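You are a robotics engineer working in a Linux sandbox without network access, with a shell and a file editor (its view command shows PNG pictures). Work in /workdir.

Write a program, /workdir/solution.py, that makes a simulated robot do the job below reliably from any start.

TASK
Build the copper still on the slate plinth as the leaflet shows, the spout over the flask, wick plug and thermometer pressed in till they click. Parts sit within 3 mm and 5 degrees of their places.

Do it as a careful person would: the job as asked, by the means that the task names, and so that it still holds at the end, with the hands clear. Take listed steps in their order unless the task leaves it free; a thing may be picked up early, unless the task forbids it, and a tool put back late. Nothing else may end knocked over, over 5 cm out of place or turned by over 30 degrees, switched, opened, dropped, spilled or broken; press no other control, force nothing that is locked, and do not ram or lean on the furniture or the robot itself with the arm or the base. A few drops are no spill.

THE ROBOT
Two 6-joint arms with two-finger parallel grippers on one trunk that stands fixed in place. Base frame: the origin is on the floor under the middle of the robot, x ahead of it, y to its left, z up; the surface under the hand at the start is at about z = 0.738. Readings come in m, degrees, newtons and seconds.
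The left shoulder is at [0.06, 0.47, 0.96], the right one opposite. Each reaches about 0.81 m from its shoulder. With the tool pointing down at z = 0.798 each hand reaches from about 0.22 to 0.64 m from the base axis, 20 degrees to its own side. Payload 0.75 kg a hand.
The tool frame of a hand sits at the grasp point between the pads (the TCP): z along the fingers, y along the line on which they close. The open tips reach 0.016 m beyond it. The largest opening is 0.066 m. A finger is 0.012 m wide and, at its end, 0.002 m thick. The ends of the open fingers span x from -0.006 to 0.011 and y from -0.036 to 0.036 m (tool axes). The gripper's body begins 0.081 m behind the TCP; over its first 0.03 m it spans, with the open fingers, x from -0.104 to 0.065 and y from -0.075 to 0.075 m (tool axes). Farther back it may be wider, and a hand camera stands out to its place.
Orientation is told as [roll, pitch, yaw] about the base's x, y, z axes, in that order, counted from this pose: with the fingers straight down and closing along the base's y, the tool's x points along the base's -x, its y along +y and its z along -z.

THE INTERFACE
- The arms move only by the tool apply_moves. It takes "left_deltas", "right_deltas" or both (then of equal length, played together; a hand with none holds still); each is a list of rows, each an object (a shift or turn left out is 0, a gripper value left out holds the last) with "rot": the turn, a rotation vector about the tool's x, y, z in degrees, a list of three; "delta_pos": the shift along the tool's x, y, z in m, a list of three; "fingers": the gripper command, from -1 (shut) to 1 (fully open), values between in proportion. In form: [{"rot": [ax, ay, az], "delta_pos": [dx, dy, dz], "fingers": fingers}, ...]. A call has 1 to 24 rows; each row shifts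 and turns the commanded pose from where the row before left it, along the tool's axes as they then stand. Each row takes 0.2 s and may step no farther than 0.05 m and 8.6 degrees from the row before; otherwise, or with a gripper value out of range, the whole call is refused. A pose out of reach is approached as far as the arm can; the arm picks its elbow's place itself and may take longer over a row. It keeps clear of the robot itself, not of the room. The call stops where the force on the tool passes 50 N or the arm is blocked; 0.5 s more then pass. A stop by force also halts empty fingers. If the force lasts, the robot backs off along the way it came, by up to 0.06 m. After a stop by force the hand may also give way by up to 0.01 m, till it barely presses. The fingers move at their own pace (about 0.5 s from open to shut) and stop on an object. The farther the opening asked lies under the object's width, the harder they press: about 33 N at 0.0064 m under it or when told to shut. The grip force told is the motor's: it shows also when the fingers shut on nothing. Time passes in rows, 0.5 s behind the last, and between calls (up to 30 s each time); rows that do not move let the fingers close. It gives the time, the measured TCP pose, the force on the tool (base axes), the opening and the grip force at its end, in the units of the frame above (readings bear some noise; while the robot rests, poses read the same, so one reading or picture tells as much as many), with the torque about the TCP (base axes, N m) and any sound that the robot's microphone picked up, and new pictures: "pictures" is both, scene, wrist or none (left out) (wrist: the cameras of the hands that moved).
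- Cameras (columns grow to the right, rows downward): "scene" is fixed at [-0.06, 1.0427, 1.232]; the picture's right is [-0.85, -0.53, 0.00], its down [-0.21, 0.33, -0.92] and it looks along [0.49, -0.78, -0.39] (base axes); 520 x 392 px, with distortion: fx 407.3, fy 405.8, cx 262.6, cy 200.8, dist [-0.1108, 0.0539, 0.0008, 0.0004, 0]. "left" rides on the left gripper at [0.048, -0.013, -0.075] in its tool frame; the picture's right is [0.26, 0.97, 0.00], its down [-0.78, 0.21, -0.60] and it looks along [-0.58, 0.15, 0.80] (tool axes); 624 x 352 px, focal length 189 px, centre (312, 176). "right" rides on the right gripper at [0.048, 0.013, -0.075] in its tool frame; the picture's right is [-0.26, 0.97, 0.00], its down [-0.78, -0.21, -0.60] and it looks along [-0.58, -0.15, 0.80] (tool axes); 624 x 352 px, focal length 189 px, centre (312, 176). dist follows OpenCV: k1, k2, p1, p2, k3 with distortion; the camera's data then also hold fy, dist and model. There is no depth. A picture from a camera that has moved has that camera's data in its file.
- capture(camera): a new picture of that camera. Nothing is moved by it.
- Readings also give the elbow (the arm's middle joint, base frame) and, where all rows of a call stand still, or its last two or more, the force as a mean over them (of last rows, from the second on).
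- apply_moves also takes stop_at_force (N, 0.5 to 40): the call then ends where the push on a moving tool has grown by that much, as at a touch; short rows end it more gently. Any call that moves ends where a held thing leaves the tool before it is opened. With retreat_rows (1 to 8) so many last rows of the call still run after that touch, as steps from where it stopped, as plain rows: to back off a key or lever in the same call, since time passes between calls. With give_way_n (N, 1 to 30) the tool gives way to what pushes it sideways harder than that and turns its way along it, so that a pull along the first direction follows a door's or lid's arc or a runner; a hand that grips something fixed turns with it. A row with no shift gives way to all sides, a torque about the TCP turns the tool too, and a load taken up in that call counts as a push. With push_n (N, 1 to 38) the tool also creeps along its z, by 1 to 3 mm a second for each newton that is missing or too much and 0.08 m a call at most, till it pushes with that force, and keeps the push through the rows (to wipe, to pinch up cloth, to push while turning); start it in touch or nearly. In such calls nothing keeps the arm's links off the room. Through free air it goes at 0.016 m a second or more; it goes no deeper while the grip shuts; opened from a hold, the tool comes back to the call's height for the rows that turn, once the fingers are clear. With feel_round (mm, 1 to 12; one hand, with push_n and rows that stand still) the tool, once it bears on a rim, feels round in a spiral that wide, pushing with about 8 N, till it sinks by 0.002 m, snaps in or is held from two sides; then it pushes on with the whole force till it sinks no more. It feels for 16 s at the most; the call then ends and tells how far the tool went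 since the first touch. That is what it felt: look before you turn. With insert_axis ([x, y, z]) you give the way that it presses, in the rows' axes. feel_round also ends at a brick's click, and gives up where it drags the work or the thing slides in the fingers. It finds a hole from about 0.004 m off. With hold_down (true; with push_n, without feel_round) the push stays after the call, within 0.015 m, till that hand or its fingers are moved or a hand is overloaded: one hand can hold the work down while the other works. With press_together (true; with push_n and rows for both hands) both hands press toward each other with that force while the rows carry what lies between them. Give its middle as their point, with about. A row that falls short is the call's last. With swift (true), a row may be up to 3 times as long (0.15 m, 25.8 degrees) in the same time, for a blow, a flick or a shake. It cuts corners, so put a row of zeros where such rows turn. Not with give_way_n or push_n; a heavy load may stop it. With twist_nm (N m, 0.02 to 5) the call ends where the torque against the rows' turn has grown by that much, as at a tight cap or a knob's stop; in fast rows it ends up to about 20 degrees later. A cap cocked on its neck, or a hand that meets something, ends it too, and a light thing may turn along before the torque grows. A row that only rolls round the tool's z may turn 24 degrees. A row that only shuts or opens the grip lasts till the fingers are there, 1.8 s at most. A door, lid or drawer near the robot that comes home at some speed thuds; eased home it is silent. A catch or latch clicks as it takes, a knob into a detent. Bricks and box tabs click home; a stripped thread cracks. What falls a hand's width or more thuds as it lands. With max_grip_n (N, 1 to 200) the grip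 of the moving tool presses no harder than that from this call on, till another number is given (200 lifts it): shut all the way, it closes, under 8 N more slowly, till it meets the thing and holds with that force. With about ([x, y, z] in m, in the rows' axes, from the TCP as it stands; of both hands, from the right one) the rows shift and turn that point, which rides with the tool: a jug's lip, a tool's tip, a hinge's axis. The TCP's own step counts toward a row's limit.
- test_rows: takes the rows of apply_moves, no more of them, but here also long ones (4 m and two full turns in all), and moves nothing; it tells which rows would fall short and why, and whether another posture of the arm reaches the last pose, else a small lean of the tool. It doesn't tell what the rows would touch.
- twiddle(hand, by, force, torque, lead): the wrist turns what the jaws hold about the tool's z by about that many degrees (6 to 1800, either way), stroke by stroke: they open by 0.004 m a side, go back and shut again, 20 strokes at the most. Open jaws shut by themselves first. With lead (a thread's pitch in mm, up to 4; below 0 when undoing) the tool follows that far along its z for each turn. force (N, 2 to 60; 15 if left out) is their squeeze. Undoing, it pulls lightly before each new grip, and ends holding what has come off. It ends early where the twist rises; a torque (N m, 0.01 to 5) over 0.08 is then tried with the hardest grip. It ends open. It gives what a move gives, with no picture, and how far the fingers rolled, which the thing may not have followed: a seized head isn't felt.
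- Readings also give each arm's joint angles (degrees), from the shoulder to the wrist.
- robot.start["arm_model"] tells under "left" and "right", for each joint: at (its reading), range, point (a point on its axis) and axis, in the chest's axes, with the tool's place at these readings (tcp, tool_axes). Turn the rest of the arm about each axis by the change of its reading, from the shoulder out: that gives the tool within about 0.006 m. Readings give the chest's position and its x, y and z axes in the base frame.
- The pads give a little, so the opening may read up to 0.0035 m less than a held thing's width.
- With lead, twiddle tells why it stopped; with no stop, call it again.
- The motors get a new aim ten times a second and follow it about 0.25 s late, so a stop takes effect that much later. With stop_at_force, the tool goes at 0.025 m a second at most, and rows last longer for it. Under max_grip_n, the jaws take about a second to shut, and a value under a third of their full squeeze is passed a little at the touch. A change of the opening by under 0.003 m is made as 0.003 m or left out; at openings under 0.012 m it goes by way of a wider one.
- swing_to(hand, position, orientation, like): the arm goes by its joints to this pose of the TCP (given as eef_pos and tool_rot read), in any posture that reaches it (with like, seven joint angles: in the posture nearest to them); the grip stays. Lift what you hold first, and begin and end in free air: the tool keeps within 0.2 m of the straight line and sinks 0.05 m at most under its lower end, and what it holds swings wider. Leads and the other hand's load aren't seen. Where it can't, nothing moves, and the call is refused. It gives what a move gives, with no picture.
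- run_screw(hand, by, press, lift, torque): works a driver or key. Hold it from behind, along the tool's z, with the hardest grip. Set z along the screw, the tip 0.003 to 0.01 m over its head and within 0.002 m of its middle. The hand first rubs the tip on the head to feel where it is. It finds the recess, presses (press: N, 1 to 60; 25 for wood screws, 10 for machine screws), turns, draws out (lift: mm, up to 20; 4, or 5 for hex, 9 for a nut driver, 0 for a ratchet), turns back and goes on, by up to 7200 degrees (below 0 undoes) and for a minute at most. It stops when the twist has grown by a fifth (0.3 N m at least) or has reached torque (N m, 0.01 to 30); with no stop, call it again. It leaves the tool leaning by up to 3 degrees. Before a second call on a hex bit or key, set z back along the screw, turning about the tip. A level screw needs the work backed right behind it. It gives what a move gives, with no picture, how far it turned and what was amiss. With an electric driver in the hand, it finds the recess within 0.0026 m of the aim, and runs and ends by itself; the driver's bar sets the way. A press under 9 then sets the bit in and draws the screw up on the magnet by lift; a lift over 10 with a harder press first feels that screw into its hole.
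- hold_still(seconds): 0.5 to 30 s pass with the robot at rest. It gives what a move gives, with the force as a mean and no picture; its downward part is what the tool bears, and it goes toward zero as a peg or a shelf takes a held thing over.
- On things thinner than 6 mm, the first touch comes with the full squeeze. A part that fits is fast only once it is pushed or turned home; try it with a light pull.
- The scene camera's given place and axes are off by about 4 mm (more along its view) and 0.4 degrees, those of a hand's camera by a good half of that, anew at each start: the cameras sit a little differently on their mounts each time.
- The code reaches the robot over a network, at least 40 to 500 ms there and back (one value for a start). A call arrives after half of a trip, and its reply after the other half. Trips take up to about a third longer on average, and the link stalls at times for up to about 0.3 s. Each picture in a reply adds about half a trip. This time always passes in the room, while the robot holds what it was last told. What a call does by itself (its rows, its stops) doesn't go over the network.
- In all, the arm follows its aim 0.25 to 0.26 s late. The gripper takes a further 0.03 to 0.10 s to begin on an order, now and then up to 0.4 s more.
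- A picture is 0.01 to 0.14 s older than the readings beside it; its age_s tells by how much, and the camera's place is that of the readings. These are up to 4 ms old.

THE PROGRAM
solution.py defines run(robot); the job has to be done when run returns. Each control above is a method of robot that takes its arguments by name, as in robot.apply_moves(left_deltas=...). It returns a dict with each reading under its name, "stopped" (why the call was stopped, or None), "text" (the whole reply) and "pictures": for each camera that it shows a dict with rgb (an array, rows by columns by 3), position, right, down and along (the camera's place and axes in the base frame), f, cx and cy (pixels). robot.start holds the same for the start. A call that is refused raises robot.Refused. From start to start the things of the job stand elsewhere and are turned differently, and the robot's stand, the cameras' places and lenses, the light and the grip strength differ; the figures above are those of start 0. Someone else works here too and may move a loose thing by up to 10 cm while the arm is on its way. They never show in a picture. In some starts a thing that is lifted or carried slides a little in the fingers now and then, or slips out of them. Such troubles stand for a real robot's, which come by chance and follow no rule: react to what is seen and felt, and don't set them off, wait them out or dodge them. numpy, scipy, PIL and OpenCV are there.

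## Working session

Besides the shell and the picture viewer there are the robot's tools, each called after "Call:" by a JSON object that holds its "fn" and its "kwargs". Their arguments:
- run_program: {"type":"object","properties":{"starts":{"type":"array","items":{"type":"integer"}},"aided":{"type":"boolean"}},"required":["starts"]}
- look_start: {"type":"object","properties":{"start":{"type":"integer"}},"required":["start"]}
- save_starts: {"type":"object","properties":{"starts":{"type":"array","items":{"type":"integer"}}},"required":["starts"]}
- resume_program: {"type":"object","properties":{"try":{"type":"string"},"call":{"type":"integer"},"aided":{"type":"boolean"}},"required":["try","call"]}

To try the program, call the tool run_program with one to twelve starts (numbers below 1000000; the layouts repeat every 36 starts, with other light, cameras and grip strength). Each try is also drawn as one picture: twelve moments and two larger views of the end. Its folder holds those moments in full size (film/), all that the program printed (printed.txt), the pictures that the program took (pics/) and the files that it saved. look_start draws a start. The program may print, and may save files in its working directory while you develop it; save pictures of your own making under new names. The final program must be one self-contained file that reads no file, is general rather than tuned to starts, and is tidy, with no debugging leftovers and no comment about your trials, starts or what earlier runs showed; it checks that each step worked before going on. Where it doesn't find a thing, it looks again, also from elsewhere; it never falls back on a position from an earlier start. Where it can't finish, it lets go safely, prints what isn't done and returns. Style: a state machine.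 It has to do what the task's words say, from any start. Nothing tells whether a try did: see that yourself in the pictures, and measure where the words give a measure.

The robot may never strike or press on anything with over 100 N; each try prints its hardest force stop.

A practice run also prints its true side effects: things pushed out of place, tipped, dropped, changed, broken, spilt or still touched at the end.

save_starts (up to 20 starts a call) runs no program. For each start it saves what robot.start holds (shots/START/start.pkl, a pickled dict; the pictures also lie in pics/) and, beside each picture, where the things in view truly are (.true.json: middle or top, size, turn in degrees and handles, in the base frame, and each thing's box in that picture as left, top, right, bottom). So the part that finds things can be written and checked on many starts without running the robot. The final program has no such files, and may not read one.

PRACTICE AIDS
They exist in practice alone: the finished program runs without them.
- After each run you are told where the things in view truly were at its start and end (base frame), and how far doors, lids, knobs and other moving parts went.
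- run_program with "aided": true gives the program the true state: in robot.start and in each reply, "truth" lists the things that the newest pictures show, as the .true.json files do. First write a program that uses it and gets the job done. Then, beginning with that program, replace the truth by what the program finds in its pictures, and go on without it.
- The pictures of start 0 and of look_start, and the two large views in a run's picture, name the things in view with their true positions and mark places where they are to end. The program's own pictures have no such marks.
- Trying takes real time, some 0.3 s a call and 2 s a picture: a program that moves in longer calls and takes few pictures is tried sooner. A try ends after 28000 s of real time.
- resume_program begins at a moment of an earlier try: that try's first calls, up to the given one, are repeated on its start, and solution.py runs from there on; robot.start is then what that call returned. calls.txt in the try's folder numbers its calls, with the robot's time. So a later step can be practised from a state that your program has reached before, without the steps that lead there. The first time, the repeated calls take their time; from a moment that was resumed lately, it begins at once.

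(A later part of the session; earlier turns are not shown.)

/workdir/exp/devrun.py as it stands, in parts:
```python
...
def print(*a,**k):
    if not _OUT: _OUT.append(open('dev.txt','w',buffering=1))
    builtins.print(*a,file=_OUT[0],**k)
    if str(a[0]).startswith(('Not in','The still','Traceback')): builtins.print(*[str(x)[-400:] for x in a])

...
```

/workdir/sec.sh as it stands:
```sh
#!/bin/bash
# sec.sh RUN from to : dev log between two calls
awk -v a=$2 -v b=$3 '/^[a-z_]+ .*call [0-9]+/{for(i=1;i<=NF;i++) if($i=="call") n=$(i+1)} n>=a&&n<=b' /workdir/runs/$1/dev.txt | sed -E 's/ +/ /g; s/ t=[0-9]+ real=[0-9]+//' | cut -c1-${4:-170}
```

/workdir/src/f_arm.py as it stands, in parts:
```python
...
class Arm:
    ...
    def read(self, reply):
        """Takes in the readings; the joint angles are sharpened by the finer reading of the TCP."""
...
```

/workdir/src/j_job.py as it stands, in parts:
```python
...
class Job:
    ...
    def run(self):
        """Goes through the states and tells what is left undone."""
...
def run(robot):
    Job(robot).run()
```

```bash
cd /workdir && ./sec.sh 049_start213 262 350 230
```

```text
insert wick call 269
 look 272 l 0.2s burn(0.63,192,1) wick(0.44,75,0) wick(0.47,79,0) | err vs burn [-1.2 -0.4 -0.1] tilt 0.3/[0]
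 look 273 r 0.1s burn(0.54,96,0) | err vs burn [-1.2 -0.4 -0.1] tilt 0.3/[0]
 settle 3x [ 0.1 -0.4 1.7] [-0.4 -0. -0.2]
 sink 280 True 0.5,-0.5,10.3(F-1.5) -0.3,0.3,7.4(o-0.01 F1.1) -0.3,0.2,7.1(o0.19 F3.1) 0.3,-0.7,6.7(o0.40 F3.6) 0.3,-0.8,5.9(o0.51 F6.2)
press wick call 280
 push 281 at [ 0.3 -0.9 5.8] F 7.7 7.7
 push 282 at [ 0.4 -1. 4.9] F 12.4 12.2
 push 283 at [ 0.2 -0.9 4.6] F 11.7 10.4
 push 284 at [-0.4 -0.7 3.6] F 13.7 11.8
 push 285 at [-2.2 -0.4 1.1] F 15.3 13.7
 push 286 at [-3.2 0.1 0.1] F 17.4 15.7
 push 287 at [-3.9 0.3 -1.7] F 18.8 19.1
 look 288 l 0.2s burn(0.57,116,1) wick(0.4,55,10) wick(0.5,47,12) | err vs burn [-0.1 -0.4 -3.4] tilt 2.4/[10]
 look 289 r 0.1s burn(0.58,82,0) | err vs burn [-0.4 -0.2 -3.6] tilt 2.4/[10]
release wick call 289
check wick call 292
 look 293 l 0.2s burn(0.65,157,1) wick(0.37,113,2) | err vs burn [ 3.9 -1. -3.6] tilt 0.2/[10]
 look 294 r 0.1s burn(0.57,91,0) wick(0.36,61,6) | err vs burn [ 3.7 -1. -2.9] tilt 0.3/[10]
 stray wick [ 2.4 -0. 1.4] 11
 true seat wick [10] [-1.3 -3.9 4.2] pl [-1.7 -4.5 3.7] est [-0.9 -0.8 1.4]
 look 295 l 0.1s burn(0.63,164,1) wick(0.64,107,0) | err vs burn [ 6. -1.1 -1.3] tilt 11.3/[10]
 look 296 r 0.1s burn(0.57,99,0) wick(0.55,61,1) | err vs burn [ 5. -1.1 -0.8] tilt 11.1/[10]
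choose wick call 296
push_home wick call 296
 travel l 1 -> [ -1. -47. 125. 1. 70. -1.] off [-1.3 -1.9 0. 0.8 -0.1 -1.1]
 travel r 2 -> [ 49. 53. 50. -13. 56. 34.] off [ 0.1 0.2 0.2 0.7 0.2 -0.4]
 look 301 r 0.2s burn(0.62,171,2) wick(0.61,104,1) | err vs burn [ 4.6 -1. -0.9] tilt 10.5/[10]
 settle 1x [0. 0.2 0.3] [-0.5 -0.9 0. ]
 settle 1x [0.6 0.5 0.9] [0.1 0. 0.1]
 sink 309 True 3.3,0.9,3.5(F1.4) 4.3,2.3,3.7(o0.21 F3.4) 4.3,2.1,3.3(o0.46 F4.4) 4.6,1.9,3.2(o0.69 F8.0)
 push 310 at [0.6 0.5 1.2] F 9.5 10.4
 push 311 at [0.6 0.3 1. ] F 13.2 13.6
 push 312 at [0.6 0.1 0.9] F 18.5 18.0
 push 313 at [0.5 0. 0.8] F 19.0 18.7
 push 314 at [ 0.5 -0.3 0.6] F 22.2 21.2
 push 315 at [-0.9 -0.8 0. ] F 24.4 24.1
 push 316 at [-0.9 -0.8 -0.1] F 25.1 24.9
 push 317 at [-0.7 -0.5 -0.5] F 35.4 36.5
 push 318 at [-0.7 -0.5 -0.5] F 36.5 37.6
 push 319 at [-0.6 -0.4 -0.6] F 38.7 39.4
 push 320 at [-0.6 -0.3 -0.9] F 46.6 46.6
check wick call 323
 look 324 r 0.1s burn(0.68,167,4) wick(0.58,109,4) | err vs burn [ 4.9 -1.7 -0.7] tilt 10.6/[12]
 true seat wick [12] [-1.6 -4.3 4.3] pl [-1.9 -3.8 3.8] est [-0.4 0.1 3.6]
choose wick call 324
push_home wick call 324
 travel r 1 -> [ 49. 54. 50. -14. 57. 35.] off [ 0. 0.7 -0.3 0. 0.4 0.1]
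 look 326 r 0.1s burn(0.67,160,3) wick(0.6,110,2) | err vs burn [ 4.7 -1.9 -0.7] tilt 10.5/[12]
 settle 0x [-0.1 -0.7 -0.3] [-0.2 0.1 0.1]
 settle 0x [-0.1 -0.4 1.5] [-0.1 0. 0. ]
 sink 333 True 4.1,1.8,2.9(F1.3) 4.5,1.9,2.7(o0.01 F2.3) 4.7,2.5,2.4(o0.20 F7.2) 5.1,3.0,2.4(o0.31 F8.1) 5.2,3.0,2.4(o0.56 F9.6)
 push 334 at [1.7 2. 0.7] F 13.8 13.9
 push 335 at [0.9 1.6 0.2] F 15.7 14.9
 push 336 at [0.4 0.7 0.3] F 17.9 16.4
 push 337 at [-0.6 0. -0.1] F 21.6 19.9
 push 338 at [-2.3 -0.4 -1. ] F 25.2 25.3
 push 339 at [-2.4 -0.3 -1. ] F 26.2 26.0
 push 340 at [-2.8 -0.3 -1.1] F 27.0 27.8
 push 341 at [-2.6 -0.1 -1.3] F 32.6 33.4
 push 342 at [-2.4 0.2 -1.7] F 39.0 40.0
 push 343 at [-2.4 0.2 -1.7] F 38.6 40.9
 push 344 at [-2.4 0.2 -1.7] F 41.9 44.0
check wick call 347
 look 348 r 0.1s burn(0.69,173,3) wick(0.44,116,3) | err vs burn [ 6.1 -1.5 -2.1] tilt 10.5/[15]
 true seat wick [15] [-1.2 -5.8 5.4] pl [-1.5 -5.4 4.9] est [-0.1 -0.1 3.4]
choose wick call 348
push_home wick call 348
 travel r 1 -> [ 49. 53. 50. -14. 56. 34.] off [-0.1 0. -0.7 0. -0.1 -0.3]
 look 350 r 0.1s burn(0.64,169,3) wick(0.46,116,2) | err vs burn [ 6.1 -1.6 -2.2] tilt 10.7/[15]
 settle 1x [ 0.2 -0.4 1.1] [0.1 0.2 0. ]
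 settle 0x [-0.5 0.3 0. ] [-0. 0.1 -0.1]
 sink 357 True 4.4,1.2,4.4(F1.3) 4.7,0.8,3.7(o0.18 F2.6) 4.8,0.9,3.6(o0.42 F5.3) 5.1,1.2,3.5(o0.49 F7.3)
 push 358 at [1.1 0.5 1.5] F 10.8 11.8
 push 359 at [1. 0.3 1.3] F 16.1 15.7
 push 360 at [0.8 0. 1.2] F 17.0 15.9
 push 361 at [ 0.4 -0.6 0.8] F 19.3 19.3
 push 362 at [ 0.1 -0.8 0.6] F 20.2 19.7
 push 363 at [ 0. -0.8 0.5] F 23.7 23.1
 push 364 at [ 0.1 -0.7 0.4] F 32.0 30.8
 push 365 at [ 0. -0.7 0.3] F 32.8 33.0
 push 366 at [-0.8 -0.9 -0.3] F 32.8 33.2
 push 367 at [-1.7 -0.7 -1. ] F 43.0 43.1
```

```bash
cd /workdir && cat src/c_parts.py
```

```text
# ---------------------------------------------------------------- the kit (sizes in mm)

BROWN, BRASS, BLACK, GREY, WHITE, TABLE = range(6)
SLAB, BURNER_RING, PILLAR_RING, FLASK_RING, PIPE_SPAN = 20.0, -85.0, 35.0, 108.0, 120.0


def at(x=0.0, y=0.0, z=0.0, rotation=None):
    return pose(np.array([x, y, z]) * MM, rotation)


def hoop(stuff, inner, outer, low, high, frame=None, **edges):
    return Lathe(stuff, [(inner, low), (outer, low), (outer, high), (inner, high), (inner, low)], frame, **edges)


SHAPES = {
    "plinth": Shape(Block(GREY, (-150, -59.7, 0.2), (150, 59.7, SLAB)),
                    *[hoop(BRASS, r, r + 3.1, SLAB + 0.3, 25.5, at(x))
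                      for x, r in ((BURNER_RING, 22.7), (PILLAR_RING, 25.0), (FLASK_RING, 22.2))]),
    "holder": Shape(Block(BROWN, (-100, -50, 0), (100, 50, 6)),
                    *[hoop(BROWN, r - 5, r, 6, top, at(x, y))
                      for x, y, r, top in ((-60, 25, 10, 66), (60, 25, 10, 19.5), (-45, -28, 11, 17.3), (35, -28, 8.8, 21.7))]),
    "burner": Shape(Lathe(BRASS, [(0, 0), (21, 0), (21, 18.3), (18.2, 22.8), (9.6, 24), (9.6, 28), (6.9, 28), (5.9, 26.6),
                                  (5.9, 16), (0, 16)])),
    "flask": Shape(Lathe(GREY, [(0, 0), *curve((20.6, 0), (21.3, 7), (20.8, 15), (16.1, 29), (11.7, 43), (10.9, 52),
                                               (12.3, 62)), (0, 62)])),
    "pillar": Shape(Lathe(BROWN, [(0, 0), (24.1, 0), (24.1, 9), (13.9, 19.6), (13.9, 62.8), (26, 70.1), (26, 82),
                                  (20.8, 82), (20.8, 74.2), (0, 74.2)])),
    "wick": Shape(Lathe(BRASS, [(0, 0), (3.8, 0), (5.4, 1.2), (5.4, 8.3), (9.55, 8.3), (9.55, 17.4), (8, 18.6), (0, 18.6)]),
                  Lathe(WHITE, [(0, 18.6), (3.1, 18.6), (3.1, 26), (0, 26)]), spacing=1.5),
    "stove": Shape(hoop(BLACK, 27.1, 30.1, 0, 11.6), hoop(BLACK, 27.2, 30, 44, 58),
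                   hoop(BLACK, 27.7, 29.4, 11.6, 44, rims=False, limbs=False)),
    "boiler": Shape(Lathe(BROWN, [(0, 0), (25.5, 0), (25.5, 7.9),
                                  *curve((33.4, 7.9), (40.5, 19), (42, 32), (36, 50), (26.1, 60.1), pieces=3),
                                  (26.1, 80), (24.3, 80), (24.3, 59.6), (19.2, 59.6), (19.2, 10), (0, 10)])),
    "sieve": Shape(Lathe(BRASS, [(0, 0), (22.5, 0), (22.5, 2), (2.6, 2), (2.6, 22.4), (6.1, 22.4), (6.1, 33.2), (4.7, 34.8),
                                 (0, 34.8)]), spacing=2),
    "column": Shape(Lathe(BROWN, [(20.4, 0), (22.6, 0), (22.6, 9.8), (26, 9.8), (26, 50), (24, 50), (24, 11), (20.4, 11),
                                   (20.4, 0)])),
    "dome": Shape(Lathe(BROWN, [(0, 0), (22.8, 0), (22.8, 9.9),
                                 *curve((26.5, 9.9), (30, 23.5), (25.3, 36), (15.1, 45), (9, 50.1), pieces=3),
                                 (9, 64), (5.7, 64), (5.7, 50), (0, 50)])),
    "cooler": Shape(Lathe(BROWN, [(0, 0), (19.3, 0), (19.3, 8.2), (29.6, 8.2), (29.6, 79), (30.6, 81), (30.6, 83),
                                   (28.3, 83), (28.3, 10.5), (0, 10.5)]),
                    rod(BRASS, 2.2, (29.6, 0, 21), (71.7, 0, 18.2)), rod(BRASS, 2.2, (71.7, 0, 18.2), (73.4, 0, 6.5))),
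    "coil": Shape(hoop(BROWN, 21.8, 26, 0, 57),
                  Lathe(BRASS, [(0, 74), (8.9, 74), (8.9, 94), (5.7, 94), (5.7, 80), (0, 80)])),
    "pipe": Shape(Lathe(BRASS, [(0, 44), (2.9, 44), (3.9, 45), (3.9, 54), (8.8, 54), (8.8, 82), (4.2, 82), (4.2, 68), (0, 68)]),
                  rod(BRASS, 6.4, (8, 0, 62), (16.3, 0, 62)),
                  *[rod(BROWN, 5.7, a, b) for a, b in pairwise([(16.3, 0, 62.3), (47, 0, 65.6), (52, 0, 65.4), (110.7, 0, 48.7),
                                                                (117.1, 0, 43.9), (120, 0, 37.1), (120, 0, 18.5)])],
                  Lathe(BRASS, [(0, 0), (2.9, 0), (3.9, 1), (3.9, 10.3), (7.2, 10.3), (7.2, 18.5), (0, 18.5)], at(PIPE_SPAN))),
    "thermometer": Shape(Lathe(GREY, [(0, 0), (2.9, 0), (2.9, 15), (16, 15), (16, 25), (15.1, 26.7), (0, 26.7)]),
                         Lathe(WHITE, [(0, 26), (14, 26), (14, 26.8), (0, 26.8)], rims=False, limbs=False), spacing=2),
}
KEYED = ("plinth", "holder", "cooler", "pipe")       # the things that are not round
SPOUT = Shape(*SHAPES["cooler"].solids[1:])
PIPE_IN_HOLDER = at(-60, 25, 12)
PIPE_FEET = np.array([(0, 0, 44), (PIPE_SPAN, 0, 0)]) * MM


@dataclass
class Step:
    """One step of the leaflet: where a part goes and how it is held."""
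    name: str
    base: str               # the part that it sits on
    seat: np.ndarray        # its pose on that part
    depth: float            # how far it goes down into its seat
    over: float             # how far it goes down past other parts before that
    width: float            # its width where it is gripped
    band: float             # the height at which it is gripped
    reach: float            # how far the finger tips go past that place
    brim: float             # the highest place at which it can be gripped
    keyed: bool = False     # its turn about the upright matters
    head: float = 0.0       # of a plug that clicks in: the height at which it is pressed,
    caught: float = 0.0     # the gap over its seat under which it stands in its hole,
    bears: tuple = ()       # and the forces (N) with which the gripping fingers press it before and after that
    play: float = 16.0      # by how much the open fingers are wider than it
    risk: float = 0.0       # what the planner charges for this grip
    endwise: bool = False   # the fingers close along its axis

    @property
    def clicks(self):
        return self.head > 0

    def kinds(self, head_down=False):
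        """The step with each of its grips: the usual one, one that needs less room and, of a lying plug, one by its ends."""
        length = SHAPES[self.name].high[2] / MM
        sparing = replace(self, band=2 * self.band - self.brim if head_down else self.brim, reach=3, play=8, risk=4.0)
        by_ends = replace(self, width=length, band=length / 2, reach=5, play=12, risk=5.0, endwise=True)
        return [self, sparing] + [by_ends] * self.clicks


STEPS = [
    Step("burner", "plinth", at(BURNER_RING, 0, SLAB), 7, 0, 42, 15, 4, 15.5),
    Step("flask", "plinth", at(FLASK_RING, 0, SLAB), 7, 0, 23, 54, 9, 57),
    Step("pillar", "plinth", at(PILLAR_RING, 0, SLAB), 7, 0, 52, 76, 12, 78),
    Step("wick", "burner", at(z=20), 8, 0, 19, 15.3, 4, 14.8, head=18.6, caught=5.7, bears=(19, 28), play=11),
    Step("stove", "plinth", at(BURNER_RING, 0, SLAB), 7, 39, 60, 51, 12, 54),
    Step("boiler", "stove", at(z=50), 8, 0, 52, 71, 8, 76),
    Step("sieve", "boiler", at(z=60), 20, 0, 12, 29, 8, 31),
    Step("column", "boiler", at(z=70), 10, 15, 52, 38, 14, 46),
    Step("dome", "column", at(z=40), 10, 0, 18, 58, 6, 60),
    Step("cooler", "pillar", at(z=74.2), 8, 0, 60, 66, 14, 75, keyed=True),
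    Step("coil", "cooler", at(z=10.5), 72.5, 0, 18, 86, 8, 90),
    Step("pipe", "dome", at(z=10), 10, 0, 18, 76.5, 5, 78, keyed=True),
    Step("thermometer", "pipe", at(z=69.5), 12.5, 0, 32, 20.5, 9, 21.5, head=26.7, caught=7.3, bears=(12, 4)),
]
ORDER = {step.name: number for number, step in enumerate(STEPS)}
# The plinth can be towed by any of its rings; here the seat is that ring's place.
TOWS = [Step("plinth", "table", at(x), 0, 0, width, 27, 2.5, 27, keyed=True)
        for x, width in ((BURNER_RING, 51), (PILLAR_RING, 56.6), (FLASK_RING, 50.6))]
```

```bash
cd /workdir && cat > wp.py <<'E'
import glob,re,sys,numpy as np
name=sys.argv[1]
for f in sorted(glob.glob('runs/0[2-9]*/dev.txt')):
    L=open(f).read().split('\n'); run=f.split('/')[1]
    if int(run[:3])<int(sys.argv[2]): continue
    cur=None; out=[]
    for l in L:
        w=l.split()
        if not w: continue
        if not l.startswith(' ') and len(w)>2 and w[2]=='call':
            if cur and cur[1]:
                P=np.array(cur[1]); d=np.linalg.norm(P[:,:2],axis=1)
                out.append(f"{cur[0]}(d{d[-1]:.1f} z{P[-1,2]:.1f} F{P[-1,3]:.0f}{' SNAP%.0f'%cur[2] if cur[2] is not None else ''})")
            cur=[{'press':'P','push_home':'H'}[w[0]],[],None] if w[0] in('press','push_home') and w[1]==name else None
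        elif w[0]=='push' and cur:
            v=[float(x) for x in re.findall(r'\[([^\]]*)\]',l)[0].split()]; cur[1].append(v+[float(w[-2])])
        elif w[0]=='SOUND' and cur and 'snap' in l and cur[2] is None: cur[2]=cur[1][-1][3] if cur[1] else 0
        elif w[0]=='true' and w[2]==name[:4]:
            v=[[float(x) for x in g.split()] for g in re.findall(r'\[([^\]]*)\]',l)]
            out.append(f"t{v[0][0]:.0f}z{v[1][2]:.0f}")
    if out: print(run,' '.join(out)[:260])
E
python wp.py wick 24
```

```text
024_start37 P(d1.0 z-0.0 F28 SNAP12) t4z1
024_start38 P(d2.1 z0.3 F36) t4z1 H(d0.4 z-1.3 F30 SNAP0) t0z0
024_start40 P(d0.5 z0.5 F30 SNAP17) t1z1
024_start41 P(d1.1 z-1.1 F29 SNAP8) t0z1
025_start72 P(d0.2 z6.4 F12) P(d0.4 z5.7 F11) P(d0.7 z5.5 F12) t4z8 P(d0.5 z-1.2 F37 SNAP28) t0z0
025_start73 P(d1.8 z-0.2 F28 SNAP18) t1z1
025_start75 P(d1.8 z0.9 F32 SNAP21) t2z1
025_start78 P(d0.7 z-0.6 F34) t1z1 H(d0.4 z-2.2 F31 SNAP9) t0z0
025_start79 P(d0.2 z-1.2 F38 SNAP27) t1z1
029_start75 P(d1.1 z0.6 F35 SNAP22) t0z0
029_start77 P(d0.7 z5.8 F11) P(d3.4 z-2.2 F33 SNAP24) t7z1
029_start78 P(d0.9 z0.6 F36) t3z3 H(d0.4 z-3.8 F31 SNAP18) t0z0
029_start79 P(d1.1 z-0.7 F37 SNAP28) t1z1
030_start104 P(d1.6 z0.3 F32 SNAP21) t1z1 H(d1.0 z-2.0 F30) t0z0
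030_start80 P(d0.8 z5.7 F10)
030_start88 P(d0.3 z0.3 F30 SNAP0) t2z1 H(d0.8 z-0.7 F31) t0z0
030_start91 P(d0.5 z0.0 F27 SNAP12) t1z1 H(d0.1 z-0.2 F30) t0z0 H(d0.3 z-0.3 F31) t0z0 H(d0.5 z-0.1 F29) t0z0
030_start93 P(d0.5 z0.4 F31 SNAP11) t1z1 H(d1.1 z-1.0 F27) t0z0
031_start104 P(d1.1 z0.3 F31) t1z1 H(d0.6 z-2.4 F26) t0z0
031_start80 P(d0.5 z1.2 F18 SNAP18) t2z2 H(d0.8 z-1.0 F23) t0z0
031_start81 P(d0.3 z-0.6 F12 SNAP10) t3z0 H(d0.5 z-0.6 F26) t0z0 H(d0.2 z-0.4 F25) t0z0 H(d0.2 z-0.2 F22) t0z0
031_start86 P(d1.0 z0.4 F15 SNAP12) t1z0 H(d0.2 z-0.4 F22) t0z0
031_start93 P(d0.4 z0.5 F11 SNAP10) t3z1 H(d1.3 z-0.3 F22) t0z0
036_start87 P(d1.7 z0.2 F32) t4z2 H(d0.8 z-0.3 F22 SNAP10) t3z1 H(d0.7 z0.2 F27) t0z0 H(d1.2 z-0.8 F28) t0z0
036_start90 P(d2.4 z-1.9 F26) t6z4 H(d1.9 z-1.6 F35 SNAP24) t0z0
036_start92 P(d0.7 z0.8 F29) t0z1 H(d0.9 z-0.8 F24 SNAP9) t0z0
036_start95 P(d0.5 z-0.3 F13) t8z1 H(d1.6 z-0.4 F24 SNAP0) t0z0
037_start101 P(d0.2 z0.5 F8 SNAP7) t4z1 H(d1.3 z-0.9 F27) t0z0
037_start96 P(d0.9 z0.3 F18 SNAP14) t1z1 H(d0.8 z0.5 F22) t0z0
037_start97 P(d1.0 z0.6 F19 SNAP17) t3z0 H(d0.8 z0.2 F24) t0z0 H(d0.8 z1.6 F23) t0z0 H(d0.7 z1.3 F24) t0z0
037_start98 P(d1.6 z0.4 F22 SNAP20) t1z0 H(d0.9 z0.5 F29) t0z0
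037_start99 P(d1.0 z1.2 F27 SNAP25) t2z1 H(d0.3 z0.1 F22) t0z0
039_start102 P(d2.2 z0.5 F23 SNAP19) t2z1 H(d0.3 z0.1 F23) t3z0
039_start106 P(d1.6 z0.3 F26 SNAP21) t1z0 H(d0.0 z-0.1 F26) t0z0
039_start107 P(d1.1 z0.5 F20 SNAP18) t1z1 H(d0.7 z0.6 F26) t0z0
039_start126 P(d1.3 z-1.8 F25 SNAP27) t0z0 H(d0.4 z1.0 F23) t0z0
039_start130 P(d1.4 z-0.3 F20) t5z4 H(d1.4 z-2.8 F32 SNAP21) t0z0 H(d0.5 z0.6 F24) t0z0 H(d0.4 z2.2 F26) t0z0
041_start113 P(d2.1 z-0.2 F29 SNAP24) t0z1 H(d0.6 z0.6 F27) t0z0
041_start124 P(d0.7 z0.7 F9 SNAP8) t2z1 H(d0.4 z0.8 F24) t0z0
041_start127 P(d1.2 z1.4 F30) t1z2 H(d0.9 z-0.8 F29 SNAP11) t0z0
041_start129 P(d1.0 z0.6 F11 SNAP9) t1z1 H(d0.7 z2.4 F23) t0z0
041_start140 P(d2.0 z0.3 F27 SNAP25) t0z1 H(d0.0 z-0.1 F24) t0z0
046_start136 P(d1.0 z-0.0 F19 SNAP18) t1z1 H(d1.1 z0.6 F22) t1z0
046_start147 P(d0.3 z0.5 F9 SNAP8) t1z1 H(d0.6 z-0.5 F22) t0z0
046_start151 P(d1.2 z1.0 F25 SNAP24) t1z1 H(d0.4 z-0.9 F23) t0z0
046_start158 P(d0.7 z-0.8 F18) t5z3 H(d2.4 z-2.6 F24 SNAP12) t0z0 H(d1.4 z5.5 F26) t0z0 H(d1.4 z4.9 F22) t0z0
046_start208 P(d1.6 z0.3 F15 SNAP15) t3z1 H(d1.0 z0.5 F22) t0z0
049_start209 P(d1.2 z-0.1 F27 SNAP27) t1z1 H(d0.4 z0.1 F26) t0z0 H(d0.2 z0.5 F24) t0z0 H(d0.2 z0.5 F25) t0z0
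049_start211 P(d0.5 z-0.5 F14 SNAP6) t1z0 H(d0.5 z1.5 F24) t0z0
049_start212 P(d0.5 z-0.2 F8 SNAP7) t0z0 H(d0.9 z1.1 F28) t0z0
049_start213 P(d3.9 z-1.7 F19) t10z4 H(d0.7 z-0.9 F47) t12z4 H(d2.4 z-1.7 F42) t15z5 H(d1.8 z-1.0 F43) t15z5 H(d1.7 z-0.4 F40) t15z5 H(d1.0 z-0.9 F40) t15z5 H(d1.7 z-1.7 F41) t15z5 H(d2.7 z-1.3 F37) H(d4.6 z-0.8 F46) t129z-22
```

```bash
cd /workdir && sed -n 95,344p src/f_arm.py
```

```text
        self.errors = np.zeros(15)      # joint offsets, their part that goes with the posture, the shoulder's shift
        self.lead = np.array([[0.2, 0.0, 0.6, 0.4, 0.4, 0.4], [-0.2, -1.5, -0.6, -0.4, -0.4, -0.4]])
        self.way, self.snapped = np.zeros(6), False
        self.adrift = True              # the commanded pose is not known
        self.rounding = np.eye(4)       # by what the rounded rows have left the commanded pose off the aim
        self.shunned = []               # postures in which it fell short
        self.trail = []                 # the places that were passed when it last sank
        self.balls = HAND_BALLS * [1, -1 if hand == "left" else 1, 1, 1]
        self.read(robot.start)
        self.aim = self.came_from = self.settled_at = self.q
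        self.camera = self.hue = self.load = None
        self.held = 0.0                 # the opening at which the load was gripped

    # What the arm's readings and estimated errors give.

    def read(self, reply):
        """Takes in the readings; the joint angles are sharpened by the finer reading of the TCP."""
        hand, side = self.hand, -1 if self.hand == "left" else 1
        self.opening = reply[hand + "_grip_width"]
        self.snapped |= any(sound in str(reply.get("heard")) for sound in ("snap", "click"))
        self.wrench = np.r_[reply[hand + "_ft_force"], reply[hand + "_moment"]]
        q = np.array(reply[hand + "_joint angles"])[[0, 1, 3, 4, 5, 6]] * [side, 1, 1, side, 1, side]
        R = Rotation.from_euler("xyz", reply[hand + "_tool_rot"], degrees=True).as_matrix() * [-1, 1, -1]
        T = forward(SHOULDER[hand], q)
        weight = np.repeat([1 / (0.05 * MM), 1 / math.radians(0.05)], 3)
        J = joint_jacobian(SHOULDER[hand], q, T[:3, 3]) * weight[:, None]
        miss = np.r_[reply[hand + "_eef_pos"] - T[:3, 3], rotvec(R @ T[:3, :3].T)] * weight
        self.q = q + np.linalg.solve(J.T @ J + np.eye(6) / 0.05 ** 2, J.T @ miss)
        self.correct(0.0)

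    def correct(self, change):
        self.errors += change
        self.bias = self.errors[:6] + self.errors[6:12]
        self.shoulder = SHOULDER[self.hand] + self.errors[12:]
        self.angles = self.q + self.bias
        self.T = forward(self.shoulder, self.angles)

    def holds(self):
        return self.load is not None and self.opening > self.held - 5 * MM

    def jacobian(self, pivot):
        J, joints = np.zeros((6, STATES)), joint_jacobian(self.shoulder, self.angles, pivot)
        J[:, self.index] = np.hstack([joints, joints, np.eye(6, 3)])
        return J

    def solve(self, T):
        """Joint angles for tool poses, for both ways of the wrist; nan where they are out of range."""
        q = inverse(self.shoulder, T)
        return np.where(((q - self.bias > Q_LOW) & (q - self.bias < Q_HIGH)).all(-1, keepdims=True), q, np.nan)

    def solve_near(self, T, near):
        """Joint angles for tool poses with the wrist bent the way it is in near."""
        return self.solve(T)[..., int(near[4] < 0), :]

    def body_balls(self, q):
        """Middles and radii of the balls that fill the hand and the arm."""
        elbow, wrist, T, _ = links(q)
        hand = self.balls[:, :3] @ np.swapaxes(T[..., :3, :3], -1, -2) + T[..., None, :3, 3]
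        s = np.linspace(0, 0.86, 7)[:, None]
        arm = [elbow[..., None, :] + s * (wrist - elbow)[..., None, :], (0.4 + 0.6 * s[::2]) * elbow[..., None, :]]
        return np.concatenate([hand] + arm, -2) + self.shoulder, np.r_[self.balls[:, 3], np.full(11, 0.04)]

    def fingers(self):
        """The convex pieces of both fingers, in the base frame."""
        return [apply(self.T, finger) for piece in (np.vstack([FINGER_TIP, FINGER_HEEL]), FINGER_ROOT)
                for finger in both_fingers(piece, self.opening)]

    # Moving.

    def send(self, rows, **options):
        reply = self.robot.apply_moves(**{self.hand + "_deltas": rows}, **options)
        self.read(reply)
        return reply

    def command(self, aims, pace=1.0):
        """Sends the commanded joint angles through the aims. The shoulder lifts the stretched arm slowly, or it would stall."""
        if self.adrift:
            with suppress(Trouble):
                self.swing(self.angles)
        rows, q0, told = [], self.aim, links(self.aim)[2] @ self.rounding
        for q1 in np.clip(aims, [-174, -100, ELBOW_END, -174, -104, -174], [174, SHOULDER_END, 177, 174, 125, 174]):
            rough, levers = links(np.linspace(q0, q1, 12))[2], lever(np.linspace(q0, q1, 12))
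            length = np.linalg.norm(np.diff(rough[:, :3, 3], axis=0), axis=1).max()
            angle = max(np.linalg.norm(rotvec(a[:3, :3].T @ b[:3, :3])) for a, b in zip(rough, rough[1:]))
            moving = max(length / 0.045, math.degrees(angle) / 8, np.abs(q1 - q0).max() / 11 / 9, 1e-4) / pace
            lifting = (q0 - q1)[1] / 11 / (0.7 + 8 * ramp(levers[:-1], 0.53, 0.38))
            along = np.r_[0, np.cumsum(np.maximum(moving, lifting))]
            qs = q0 + np.outer(np.interp(np.linspace(0, along[-1], math.ceil(along[-1]) + 1), along, np.arange(12) / 11), q1 - q0)
            for q, T in zip(qs[1:], links(qs[1:])[2]):
                step = inv(told) @ T
                shift, turning = step[:3, 3].round(4), np.degrees(rotvec(step)).round(2)
                told = told @ pose(shift, turn(np.radians(turning)))
                rows.append((q, inv(T) @ told, {"delta_pos": shift.tolist(), "rot": turning.tolist()}))
            q0 = q1
        for i in range(0, len(rows), 24):
            batch = rows[i:i + 24]
            reply = self.send([row for _, _, row in batch])
            self.aim, self.rounding, _ = batch[-1]
            if reply["stopped"] or "out of reach" in reply["text"]:
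                self.give_up(reply["stopped"] or "out of reach")

    def give_up(self, reason):
        self.aim, self.adrift = self.q, True
        if "left the tool" not in reason:
            self.shunned.append(self.angles)
        raise Trouble(f"the {self.hand} arm fell short ({reason})")

    def swing(self, angles):
        """Goes to the angles by the robot's own joint move, which also passes a straight wrist."""
        q, side = angles - self.bias, -1 if self.hand == "left" else 1
        T = forward(SHOULDER[self.hand], q)
        turned = Rotation.from_matrix(T[:3, :3] * [-1, 1, -1]).as_euler("xyz", degrees=True)
        like = np.insert(q * [side, 1, 1, side, 1, side], 2, 0.0)
        try:
            self.read(self.robot.swing_to(hand=self.hand, position=T[:3, 3].tolist(), orientation=turned.tolist(),
                                          like=like.tolist()))
        except self.robot.Refused as refusal:
            raise Trouble(f"the {self.hand} arm could not swing ({refusal})")
        self.aim, self.rounding, self.way, self.adrift = q, np.eye(4), np.zeros(6), False

    def follow(self, path, pace=1.0, learn=True):
        """Moves the joints through the path of angles. Each command leads its joint by what that needs;
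        the command of a joint that is to stay rests midway between its two leads."""
        aims, way = [], None
        q = self.came_from = self.q
        for target in np.array(path) - self.bias:
            before, way = way, np.sign(target - q) * (np.abs(target - q) > 0.4 * JERK)
            lead = np.where(way == 0, self.lead.mean(0), np.where(way > 0, *self.lead))
            if before is None or (way != before).any():
                aims.append(q + lead)
            q = np.where(way == 0, q, target)
            aims.append(q + lead)
        self.command(aims, pace)
        self.way = way
        if learn:
            self.learn()

    def learn(self):
        """Notes by how much the joints trail their command after a move through free air."""
        for j, (lead, moved) in enumerate(zip(np.clip(self.aim - self.q, -3.5, 3.5), self.q - self.came_from)):
            way = self.way[j] or np.sign(moved) * (abs(moved) > JERK[j])
            k = int(way < 0)
            change = lead - self.lead[k, j]
            if way and abs(moved) > 0.06:
                self.lead[k, j] += change * (0.8 if abs(moved) > 3 else 0.5)
                self.lead[1 - k, j] += change * SHARED_LEAD[j] * (0.8 if abs(moved) > 3 else 0.2)
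            elif change * way > 0:
                self.lead[k, j] += 0.7 * change
        self.lead = -np.sort(-self.lead, axis=0)

    def travel(self, route):
        for q in route:
            bends = self.q[4], q[4] - self.bias[4]
            if min(bends) > 4 or max(bends) < -4:
                self.follow([q])
                if self.angles[1] > q[1] + 2.5:
                    self.follow([q], pace=0.1)
            else:
                for piece in np.linspace(self.angles, q, 2 + int(np.abs(q - self.angles).max() / 60))[1:]:
                    self.swing(piece)
            if np.linalg.norm(links(self.angles)[1] - links(q)[1]) > 0.04:
                self.give_up("it does not follow")

    def reach(self, goal, near):
        """The joint angles, not far from near, that come closest to a pose within their ranges and with a bent wrist."""
        low, high = Q_LOW - [0, 0, 3.5, 4, 4, 4], Q_HIGH + [0, 0.5, 4, 4, 4, 4]
        (low if near[4] > self.bias[4] else high)[4] = math.copysign(5.0, near[4] - self.bias[4])

        def misfit(q):
            T = forward(self.shoulder, q + self.bias)
            return np.r_[(T - goal)[:3, 3] / MM, np.degrees(rotvec(T @ inv(goal))) * [1, 1, 0.4], (q + self.bias - near) / 80]

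        found = least_squares(misfit, np.clip(near - self.bias, low, high), bounds=(low, high), ftol=1e-4)
        if np.abs(found.fun).max() > 6:
            raise Trouble(f"the {self.hand} arm does not reach")
        return found.x + self.bias

    def line(self, goal, pace=0.5, learn=True):
        """Takes the tool straight to a pose nearby."""
        start, path = self.T, [self.angles]
        length = np.linalg.norm(self.miss(goal, start[:3, 3]) * [1, 1, 1, 0.1, 0.1, 0.1])
        for share in np.linspace(0, 1, 2 + int(length / 0.012))[1:]:
            path.append(self.reach(blend(start, goal, share), path[-1]))
        self.follow(path[1:], pace, learn)

    def miss(self, goal, point):
        """The step that would take the tool to the goal, told at a point that rides with the tool."""
        carried = goal @ inv(self.T)
        return np.r_[apply(carried, point) - point, rotvec(carried)]

    def settle(self, goal, point, across, upright=1.5, lean=0.8, slope=(0, 0), tries=12, learn=True):
        """Corrects the pose by the fewest joints that do it, till a point (in the tool frame) is in its place.

        The tolerances are in mm and degrees; across counts from a line of that slope through the place."""
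        weight = np.diag(1 / np.array([across * MM] * 2 + [upright * MM] + [math.radians(lean)] * 3))
        weight[:2, 2] = -weight[0, 0] * np.array(slope)
        for attempt in range(tries):
            miss = weight @ self.miss(goal, apply(self.T, point))
            if max(math.hypot(*miss[:2]), abs(miss[2]), np.linalg.norm(miss[3:])) < 1 + attempt / tries:
                break
            J = weight @ joint_jacobian(self.shoulder, self.angles, apply(self.T, point))
            choices = []
            for mask in range(1, 64):
                A = J * [mask >> j & 1 for j in range(6)]
                dq = np.linalg.solve(A.T @ A + np.eye(6) * 0.05, A.T @ miss)
                if (np.abs(dq) > 0.4 * JERK).any():
                    choices.append((np.sum((miss - A @ dq) ** 2) + 0.6 * np.sum((A * JERK) ** 2) + 0.05 * dq @ dq, mask, dq))
            if choices:
                self.follow([self.angles + min(choices)[2]], learn=learn)

    def slope(self, point):
        """How far aside a point (in the tool frame) goes for each unit that the shoulder alone lifts it."""
        way = joint_jacobian(self.shoulder, self.angles, apply(self.T, point))[:3, 1]
        return way[:2] / way[2]

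    def bearing(self):
        """The upward force on the tool, as the shoulder's motor tells it."""
        way = joint_jacobian(self.shoulder, self.angles, self.T[:3, 3])[:, 1]
        return way @ self.wrench / way[2]

    def sink(self, point, drop):
        """Lowers a point (in the tool frame) by the shoulder alone. True if it bears on something before that."""
        low, aim, forces = apply(self.T, point)[2] - drop, self.q + self.lead.mean(0), []
        over, self.trail = 0.0, [apply(self.T, point)]
        while self.trail[-1][2] > low:
            if over > 1.0 or over > 0.45 and forces[-1] > min(forces) + 2.0:
                return True
            aim[1] = self.q[1] + self.lead[0, 1] + max(over, -0.1) + 0.26
            self.command([aim.copy()], pace=0.2)
            over = aim[1] - self.q[1] - self.lead[0, 1]
            forces.append(self.bearing())
            self.trail.append(apply(self.T, point))
        return False

    def push(self, force, point, anchor):
        """Presses down harder by so many newtons at a point, and steers the tool back over the anchor pose.

        The waist is left alone: it would stick under the load and then jump."""
        J = joint_jacobian(self.shoulder, self.angles, point)
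        miss = self.miss(anchor, point) * [1, 1, 0, 1, 1, 1]
        weighted = J * np.repeat([1, 0.15], 3)[:, None]
        back = np.linalg.solve(weighted.T @ weighted + 2e-7 * np.eye(6), weighted.T @ (miss * np.repeat([1, 0.15], 3)))
        self.command([self.aim - force * J[2] / math.radians(1) / STIFFNESS + np.r_[0, 0.7 * back[1:]]], pace=0.4)

    def relax(self):
        """Takes the push off."""
        self.command([self.q + self.lead.mean(0)], pace=0.3)

    def grip(self, opening):
        self.send([{"fingers": float(np.clip(2 * opening / WIDEST - 1, -1, 1))}])
```

```bash
cd /workdir && python wp.py thermometer 30
```

```text
030_start88 P(d2.1 z-25.4 F14) t2z5 H(d0.4 z-5.7 F43 SNAP31) t0z-0
030_start91 P(d4.4 z0.5 F39 SNAP23) t0z-1
030_start93 P(d0.5 z2.9 F17)
031_start104 P(d0.7 z5.1 F12) t1z5 H(d0.4 z-5.9 F34 SNAP17) t0z0 H(d0.9 z-0.8 F24) t0z0 H(d0.2 z-0.8 F27) t0z0
031_start80 P(d3.0 z5.0 F12) t1z5 H(d0.5 z-5.0 F29 SNAP14) t0z0
031_start81 t2z6 H(d0.7 z-6.4 F35 SNAP19) t0z0
031_start86 P(d0.6 z8.7 F10) t2z6 H(d0.6 z-6.5 F34 SNAP24) t0z0 H(d0.2 z-0.2 F24) t0z0 H(d0.1 z-0.0 F22) t0z0
032_start93 P(d1.6 z9.0 F8) t49z-258
035_start93 P(d0.7 z6.1 F10) t3z5 H(d7.6 z-1.4 F17 SNAP17) t1z0
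036_start87 P(d1.3 z5.9 F12) t2z5 H(d1.8 z-5.4 F41 SNAP26) t0z0 H(d0.9 z-1.8 F24) t0z0 H(d0.6 z-1.2 F23) t0z0
036_start90 P(d2.2 z6.0 F11) t1z5 H(d0.4 z-5.5 F43 SNAP28) t0z-0
036_start92 P(d0.8 z5.3 F11) t2z6 H(d0.1 z-5.1 F38 SNAP25) t0z0
036_start95 t1z4 H(d0.9 z-4.0 F27 SNAP7) t0z-0 H(d1.4 z-0.3 F28) t0z-0 H(d0.6 z-0.1 F24) t0z-0
037_start101 P(d1.4 z5.4 F11) t1z5 H(d0.4 z-5.0 F33 SNAP18) t0z-0
037_start96 P(d2.2 z6.2 F9) t1z6 H(d0.8 z-5.2 F32 SNAP22) t0z0
037_start97 P(d1.8 z6.0 F12) t2z6 H(d0.6 z-5.3 F36 SNAP26) t0z-0
037_start98 t180z40 P(d3.8 z8.8 F13) P(d1.2 z5.7 F7) t180z40 t180z40 H(d1.4 z2.6 F36) t180z40 t180z40 H(d0.6 z2.4 F40) t180z40 t180z40 H(d0.6 z3.4 F41) t180z40
037_start99 P(d1.8 z5.8 F12) t2z6 H(d1.1 z-4.9 F38 SNAP27) t0z0
038_start98 P(d0.4 z6.4 F11) t1z6 H(d1.1 z-5.1 F37 SNAP21) t0z0
039_start102 t1z5 H(d0.3 z-4.3 F33 SNAP19) t0z0
039_start106 P(d2.4 z-0.2 F7 SNAP0) t1z-0
039_start107 P(d0.4 z5.5 F7) t1z5 H(d0.4 z-3.8 F24 SNAP13) t0z-0
039_start126 P(d1.9 z5.2 F11) t1z5 H(d0.3 z-6.5 F35 SNAP23) t0z-0 H(d0.5 z2.2 F24) t0z-0 H(d0.9 z1.5 F25) t0z-0
039_start130 t1z-0
041_start113 t1z4 H(d1.1 z-2.7 F25 SNAP0) t0z-0
041_start124 t1z5 H(d0.9 z-3.7 F23 SNAP10) t0z-0
041_start127 P(d1.3 z5.5 F14) t1z5 H(d0.2 z-4.6 F32 SNAP18) t0z-1 H(d0.2 z-2.0 F27) t0z-1 H(d0.5 z-2.5 F28) t0z-1
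041_start129 P(d0.6 z5.9 F8) t1z5 H(d0.6 z-4.7 F39 SNAP25) t0z0
041_start140 t1z1
046_start136 P(d2.4 z5.6 F11) t2z5 H(d1.3 z-3.4 F31 SNAP20) t0z0 H(d1.4 z0.2 F23) t0z0 H(d1.1 z0.1 F23) t0z0
046_start147 P(d0.7 z5.2 F11) t2z5 H(d0.2 z-4.3 F26 SNAP16) t0z0
046_start158 P(d2.3 z6.2 F12) t1z6 H(d1.1 z-4.6 F35 SNAP22) t0z0
046_start208 P(d1.8 z7.2 F12) t2z5 H(d0.9 z-2.9 F42 SNAP24) t0z0 H(d0.9 z-0.3 F24) t0z0 H(d0.1 z-0.2 F22) t0z0
049_start209 P(d0.6 z5.5 F11) t1z6 H(d0.5 z-4.1 F36 SNAP23) t0z-0
049_start211 t0z1
049_start212 P(d1.3 z5.8 F8) t2z6 H(d1.6 z-5.3 F22 SNAP0) t0z0
```

```bash
cd /workdir && ./sec.sh 049_start211 470 508 250; ./sec.sh 049_start211 60 81 250;
```

```text
grasp boiler call 475
 settle 2x [ 0.4 -0.8 0.9] [ 0.3 0.5 -0.2]
lift boiler call 479
 look 481 l 0.1s boil(0.6,317,5) boil(0.6,317,0) | err vs plin [-0.9 1.2 0.4] tilt 2.7/[2]
heave boiler call 481
 travel l 1 -> [-32. 57. 50. 15. 43. -27.] off [ 0. 3.3 0.3 0.1 0.2 -0.2]
 travel l 1 -> [-32. 57. 23. 15. 99. -27.] off [ 0. 0.5 0.8 -0.4 -1.4 -0.4]
 STOPPED 485 stopped in row 13 (left hand): the arm was blocked; the commanded pose is now the measured one []
TROUBLE 485 heave the left arm fell short (stopped in row 13 (left hand): the arm was blocked; the commanded pose is now the measured one)
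recover boiler call 485
put_aside boiler call 485
carry boiler call 485
 STOPPED 487 stopped in row 13 (left hand): the arm was blocked; the commanded pose is now the measured one []
TROUBLE 487 carry the left arm fell short (stopped in row 13 (left hand): the arm was blocked; the commanded pose is now the measured one)
recover boiler call 487
put_aside boiler call 487
carry boiler call 487
 STOPPED 489 stopped in row 13 (left hand): the arm was blocked; the commanded pose is now the measured one []
TROUBLE 489 carry the left arm fell short (stopped in row 13 (left hand): the arm was blocked; the commanded pose is now the measured one)
recover boiler call 489
put_aside boiler call 489
carry boiler call 489
 STOPPED 491 stopped in row 13 (left hand): the arm was blocked; the commanded pose is now the measured one []
TROUBLE 491 carry the left arm fell short (stopped in row 13 (left hand): the arm was blocked; the commanded pose is now the measured one)
recover boiler call 491
 sink 505 True 47.4,-20.8,36.2(F-4.5) 47.4,-20.8,33.8(o-0.07 F-5.7) 46.9,-20.9,30.9(o-0.40 F-6.5) 46.5,-20.6,28.8(o-0.09 F-4.7) 46.0,-20.0,26.3(o-0.08 F-4.8) 45.6,-19.7,23.4(o0.06 F-3.3) 43.9,-19.2,20.0(o-0.29 F-5.4) 44.4,-19.2,18.8(o0.09 F-2.0) 44.6
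survey boiler call 507
 travel l 1 -> [ -9. -29. 135. 1. 73. 6.] off [-0.1 -1.5 -0.6 0.5 0.5 -0.1]
 travel l 1 -> [ -8. -1. 109. -0. 71. 7.] off [ 0.1 -0.8 -0.1 -0.1 0.1 -0. ]
 travel l 1 -> [-8. 17. 86. 0. 67. 6.] off [ 0.1 0.1 0.1 0.1 -0. -0. ]
 travel l 1 -> [-30. 28. 70. -0. 68. -15.] off [-0.3 0.4 -0.4 -0.3 0.7 0.2]
 travel l 1 -> [-45. 37. 57. 0. 58. -30.] off [-0.2 0.3 -1. 0.1 1. -0.2]
 travel l 1 -> [-55. 34. 62. -0. 74. -39.] off [ 0.1 1.6 -0.7 -0.1 0.3 0.3]
 travel l 1 -> [-39. 14. 90. -0. 76. -24.] off [ 0.3 -0.8 0.8 -0.1 -0.3 -0.1]
 travel l 1 -> [-64. 20. 82. 0. 72. -49.] off [-0.2 -0.9 1.6 0. -1.3 -0. ]
 travel l 1 -> [-57. 2. 105. -0. 72. -42.] off [-0.3 -0.8 -0.1 -0. 0.5 -0.6]
 travel l 1 -> [-41. -15. 125. 0. 70. -26.] off [-0.1 -0.1 -0.3 0.1 0.2 -0.3]
 travel l 1 -> [ 1. -45. 125. -0. 70. 1.] off [ 0.6 -0.3 -0. -0.1 0. 1. ]
 travel r 1 -> [ 9. -27. 134. -0. 72. -7.] off [-0.3 -0.2 -0.4 -0.2 0. -0.5]
 travel r 1 -> [ 9. 1. 107. -0. 72. -6.] off [ 0.4 0.3 -1.1 -0.2 0.5 0.5]
 travel r 1 -> [ 9. 18. 85. 0. 68. -6.] off [ 0.3 0.1 -0.3 0.4 0.5 0.1]
 travel r 1 -> [31. 28. 70. -0. 67. 15.] off [ 0.6 0. 0.3 -0.2 -0.3 0.1]
 travel r 1 -> [45. 38. 56. 0. 58. 30.] off [ 0. 0. 0.2 0. 0. -0.1]
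 travel r 1 -> [54. 35. 61. -0. 74. 40.] off [-0.1 1.8 0.1 -0.1 0.2 0.1]
 travel r 1 -> [39. 15. 89. -0. 76. 24.] off [-0.4 -0.2 0.2 -0.1 -0.4 0. ]
 travel r 1 -> [64. 21. 80. -0. 73. 49.] off [ 0.1 0.1 0.3 -0.4 -0.4 0.2]
 travel r 1 -> [ 56. 3. 105. -0. 72. 41.] off [ 0.2 -0.5 -0. -0.2 -0.2 0.2]
 travel r 1 -> [ 40. -15. 124. 0. 70. 25.] off [-0.8 -0.4 -0.1 0.1 0.2 -0.8]
 travel r 1 -> [ -0. -45. 125. 1. 69. -1.] off [-0.3 0.5 0.2 0.5 -0.8 -0.6]
search call 60
 find wick YES *3mm 53,41@25,-9t90*3mm 22,24@31,-29t127 15,21@59,56t127 4s
 review 23 []
search call 60
choose call 60
approach burner call 60 left onto=plinth risk=0 cost=0.9 q=[-42. 29. 113. 0. 38. -0.]
 travel r 1 -> [ -1. -46. 125. 1. 71. -0.] off [-0.5 -1.3 0. 0.6 0.5 -0.5]
 travel l 1 -> [-42. 23. 111. 0. 45. -0.] off [ 0. 0.1 -1. 0.2 0.6 0. ]
 look 65 l 0.3s plin(0.47,620,3) burn(0.62,295,4) burn(0.62,300,0) | err vs plin [-0.4 0.7 0.7] tilt 0.1/[0]
poise burner call 65
 look 67 l 0.2s plin(0.57,650,9) burn(0.68,310,1) burn(0.69,309,0) | err vs plin [-0.2 0.6 0.7] tilt 0.1/[0]
 settle 2x [-0.1 0.4 1.8] [ 0.3 -0. 0.1]
 look 70 l 0.2s plin(0.57,664,6) burn(0.69,305,0) burn(0.69,307,0) | err vs plin [-0.1 0.5 0.7] tilt 0.1/[0]
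grasp burner call 70
 settle 1x [-0.1 0.1 0.8] [ 0.1 -0.1 -0.1]
lift burner call 73
 look 75 l 0.2s plin(0.57,428,3) burn(0.68,268,0) burn(0.68,266,0) | err vs plin [0.1 0.5 0.1] tilt 0.7/[1]
carry burner call 75
 STOPPED 76 stopped in row 4 (left hand): the held thing left the tool; the commanded pose is now the measured one []
TROUBLE 76 carry the left arm fell short (stopped in row 4 (left hand): the held thing left the tool; the commanded pose is now the measured one)
recover burner call 76
survey burner call 80
 travel l 1 -> [ -9. -28. 135. 0. 72. 6.] off [-0.2 -1. -0. 0.2 -0.2 -0.1]
 travel l 1 -> [ -8. 0. 110. -0. 70. 7.] off [ 0.2 0.1 0.6 -0.3 -0.6 0.4]
 travel l 1 -> [-8. 17. 86. -0. 67. 6.] off [-0. -0.2 0.5 -0.1 0. -0.1]
 travel l 1 -> [-30. 28. 71. -0. 66. -15.] off [-0.2 0. 0.3 -0. -0.2 0.3]
 travel l 1 -> [-45. 38. 56. 0. 58. -30.] off [-0.4 0.7 -1.4 0.1 0.9 -0.4]
 travel l 1 -> [-54. 34. 62. -0. 73. -39.] off [ 0.2 1.3 -0.4 -0.1 -0.1 0.5]
 travel l 1 -> [-39. 15. 89. -0. 76. -25.] off [ 0.2 -0.1 -0. -0.1 -0.1 -0.5]
 travel l 1 -> [-64. 20. 82. -0. 72. -49.] off [-0.1 -0.8 1.3 -0. -0.6 0.2]
 travel l 1 -> [-57. 3. 106. -0. 71. -42.] off [-0.4 -0.3 -0. -0.1 -0.3 -0.3]
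 travel l 1 -> [-40. -16. 126. -0. 70. -25.] off [ 0.1 -0.9 0.2 -0.1 0.1 0. ]
 travel l 1 -> [ 0. -46. 125. 0. 70. 1.] off [ 0.4 -0.9 -0.2 0. 0.2 0.9]
 travel r 1 -> [ 9. -27. 134. -0. 72. -6.] off [ 0.1 -0.3 -0.7 -0.3 0.1 -0.3]
 travel r 1 -> [ 9. 1. 108. -0. 71. -6.] off [ 0.3 0.1 -0.1 -0.4 -0. 0.1]
 travel r 1 -> [ 9. 19. 84. -0. 68. -6.] off [ 0.2 0.6 -0.6 -0. 0.6 0. ]
 travel r 1 -> [31. 28. 69. -0. 67. 15.] off [ 0.7 -0.1 0.5 -0.1 -0.2 0.3]
 travel r 1 -> [45. 38. 56. -0. 58. 31.] off [ 0.4 -0.3 0.7 -0.1 -0.1 0.8]
 travel r 1 -> [54. 34. 61. 0. 73. 39.] off [-0.2 1.2 0.9 0.1 -1. -0.5]
 travel r 1 -> [39. 16. 87. -0. 77. 25.] off [-0. 0.3 -1. -0.2 0.6 0.4]
 travel r 1 -> [64. 21. 79. -0. 73. 49.] off [-0.2 0. 0.2 -0. 0. -0.1]
 travel r 1 -> [ 56. 3. 104. -0. 72. 41.] off [-0.2 -0.1 -0.3 -0.1 0.3 -0.1]
 travel r 1 -> [ 40. -15. 124. -0. 70. 25.] off [-0.5 -0.6 0.1 -0.1 0.2 -0.7]
 travel r 1 -> [ -0. -46. 125. 0. 70. -0.] off [-0. -0.5 0.2 0.2 -0.2 -0.4]
```

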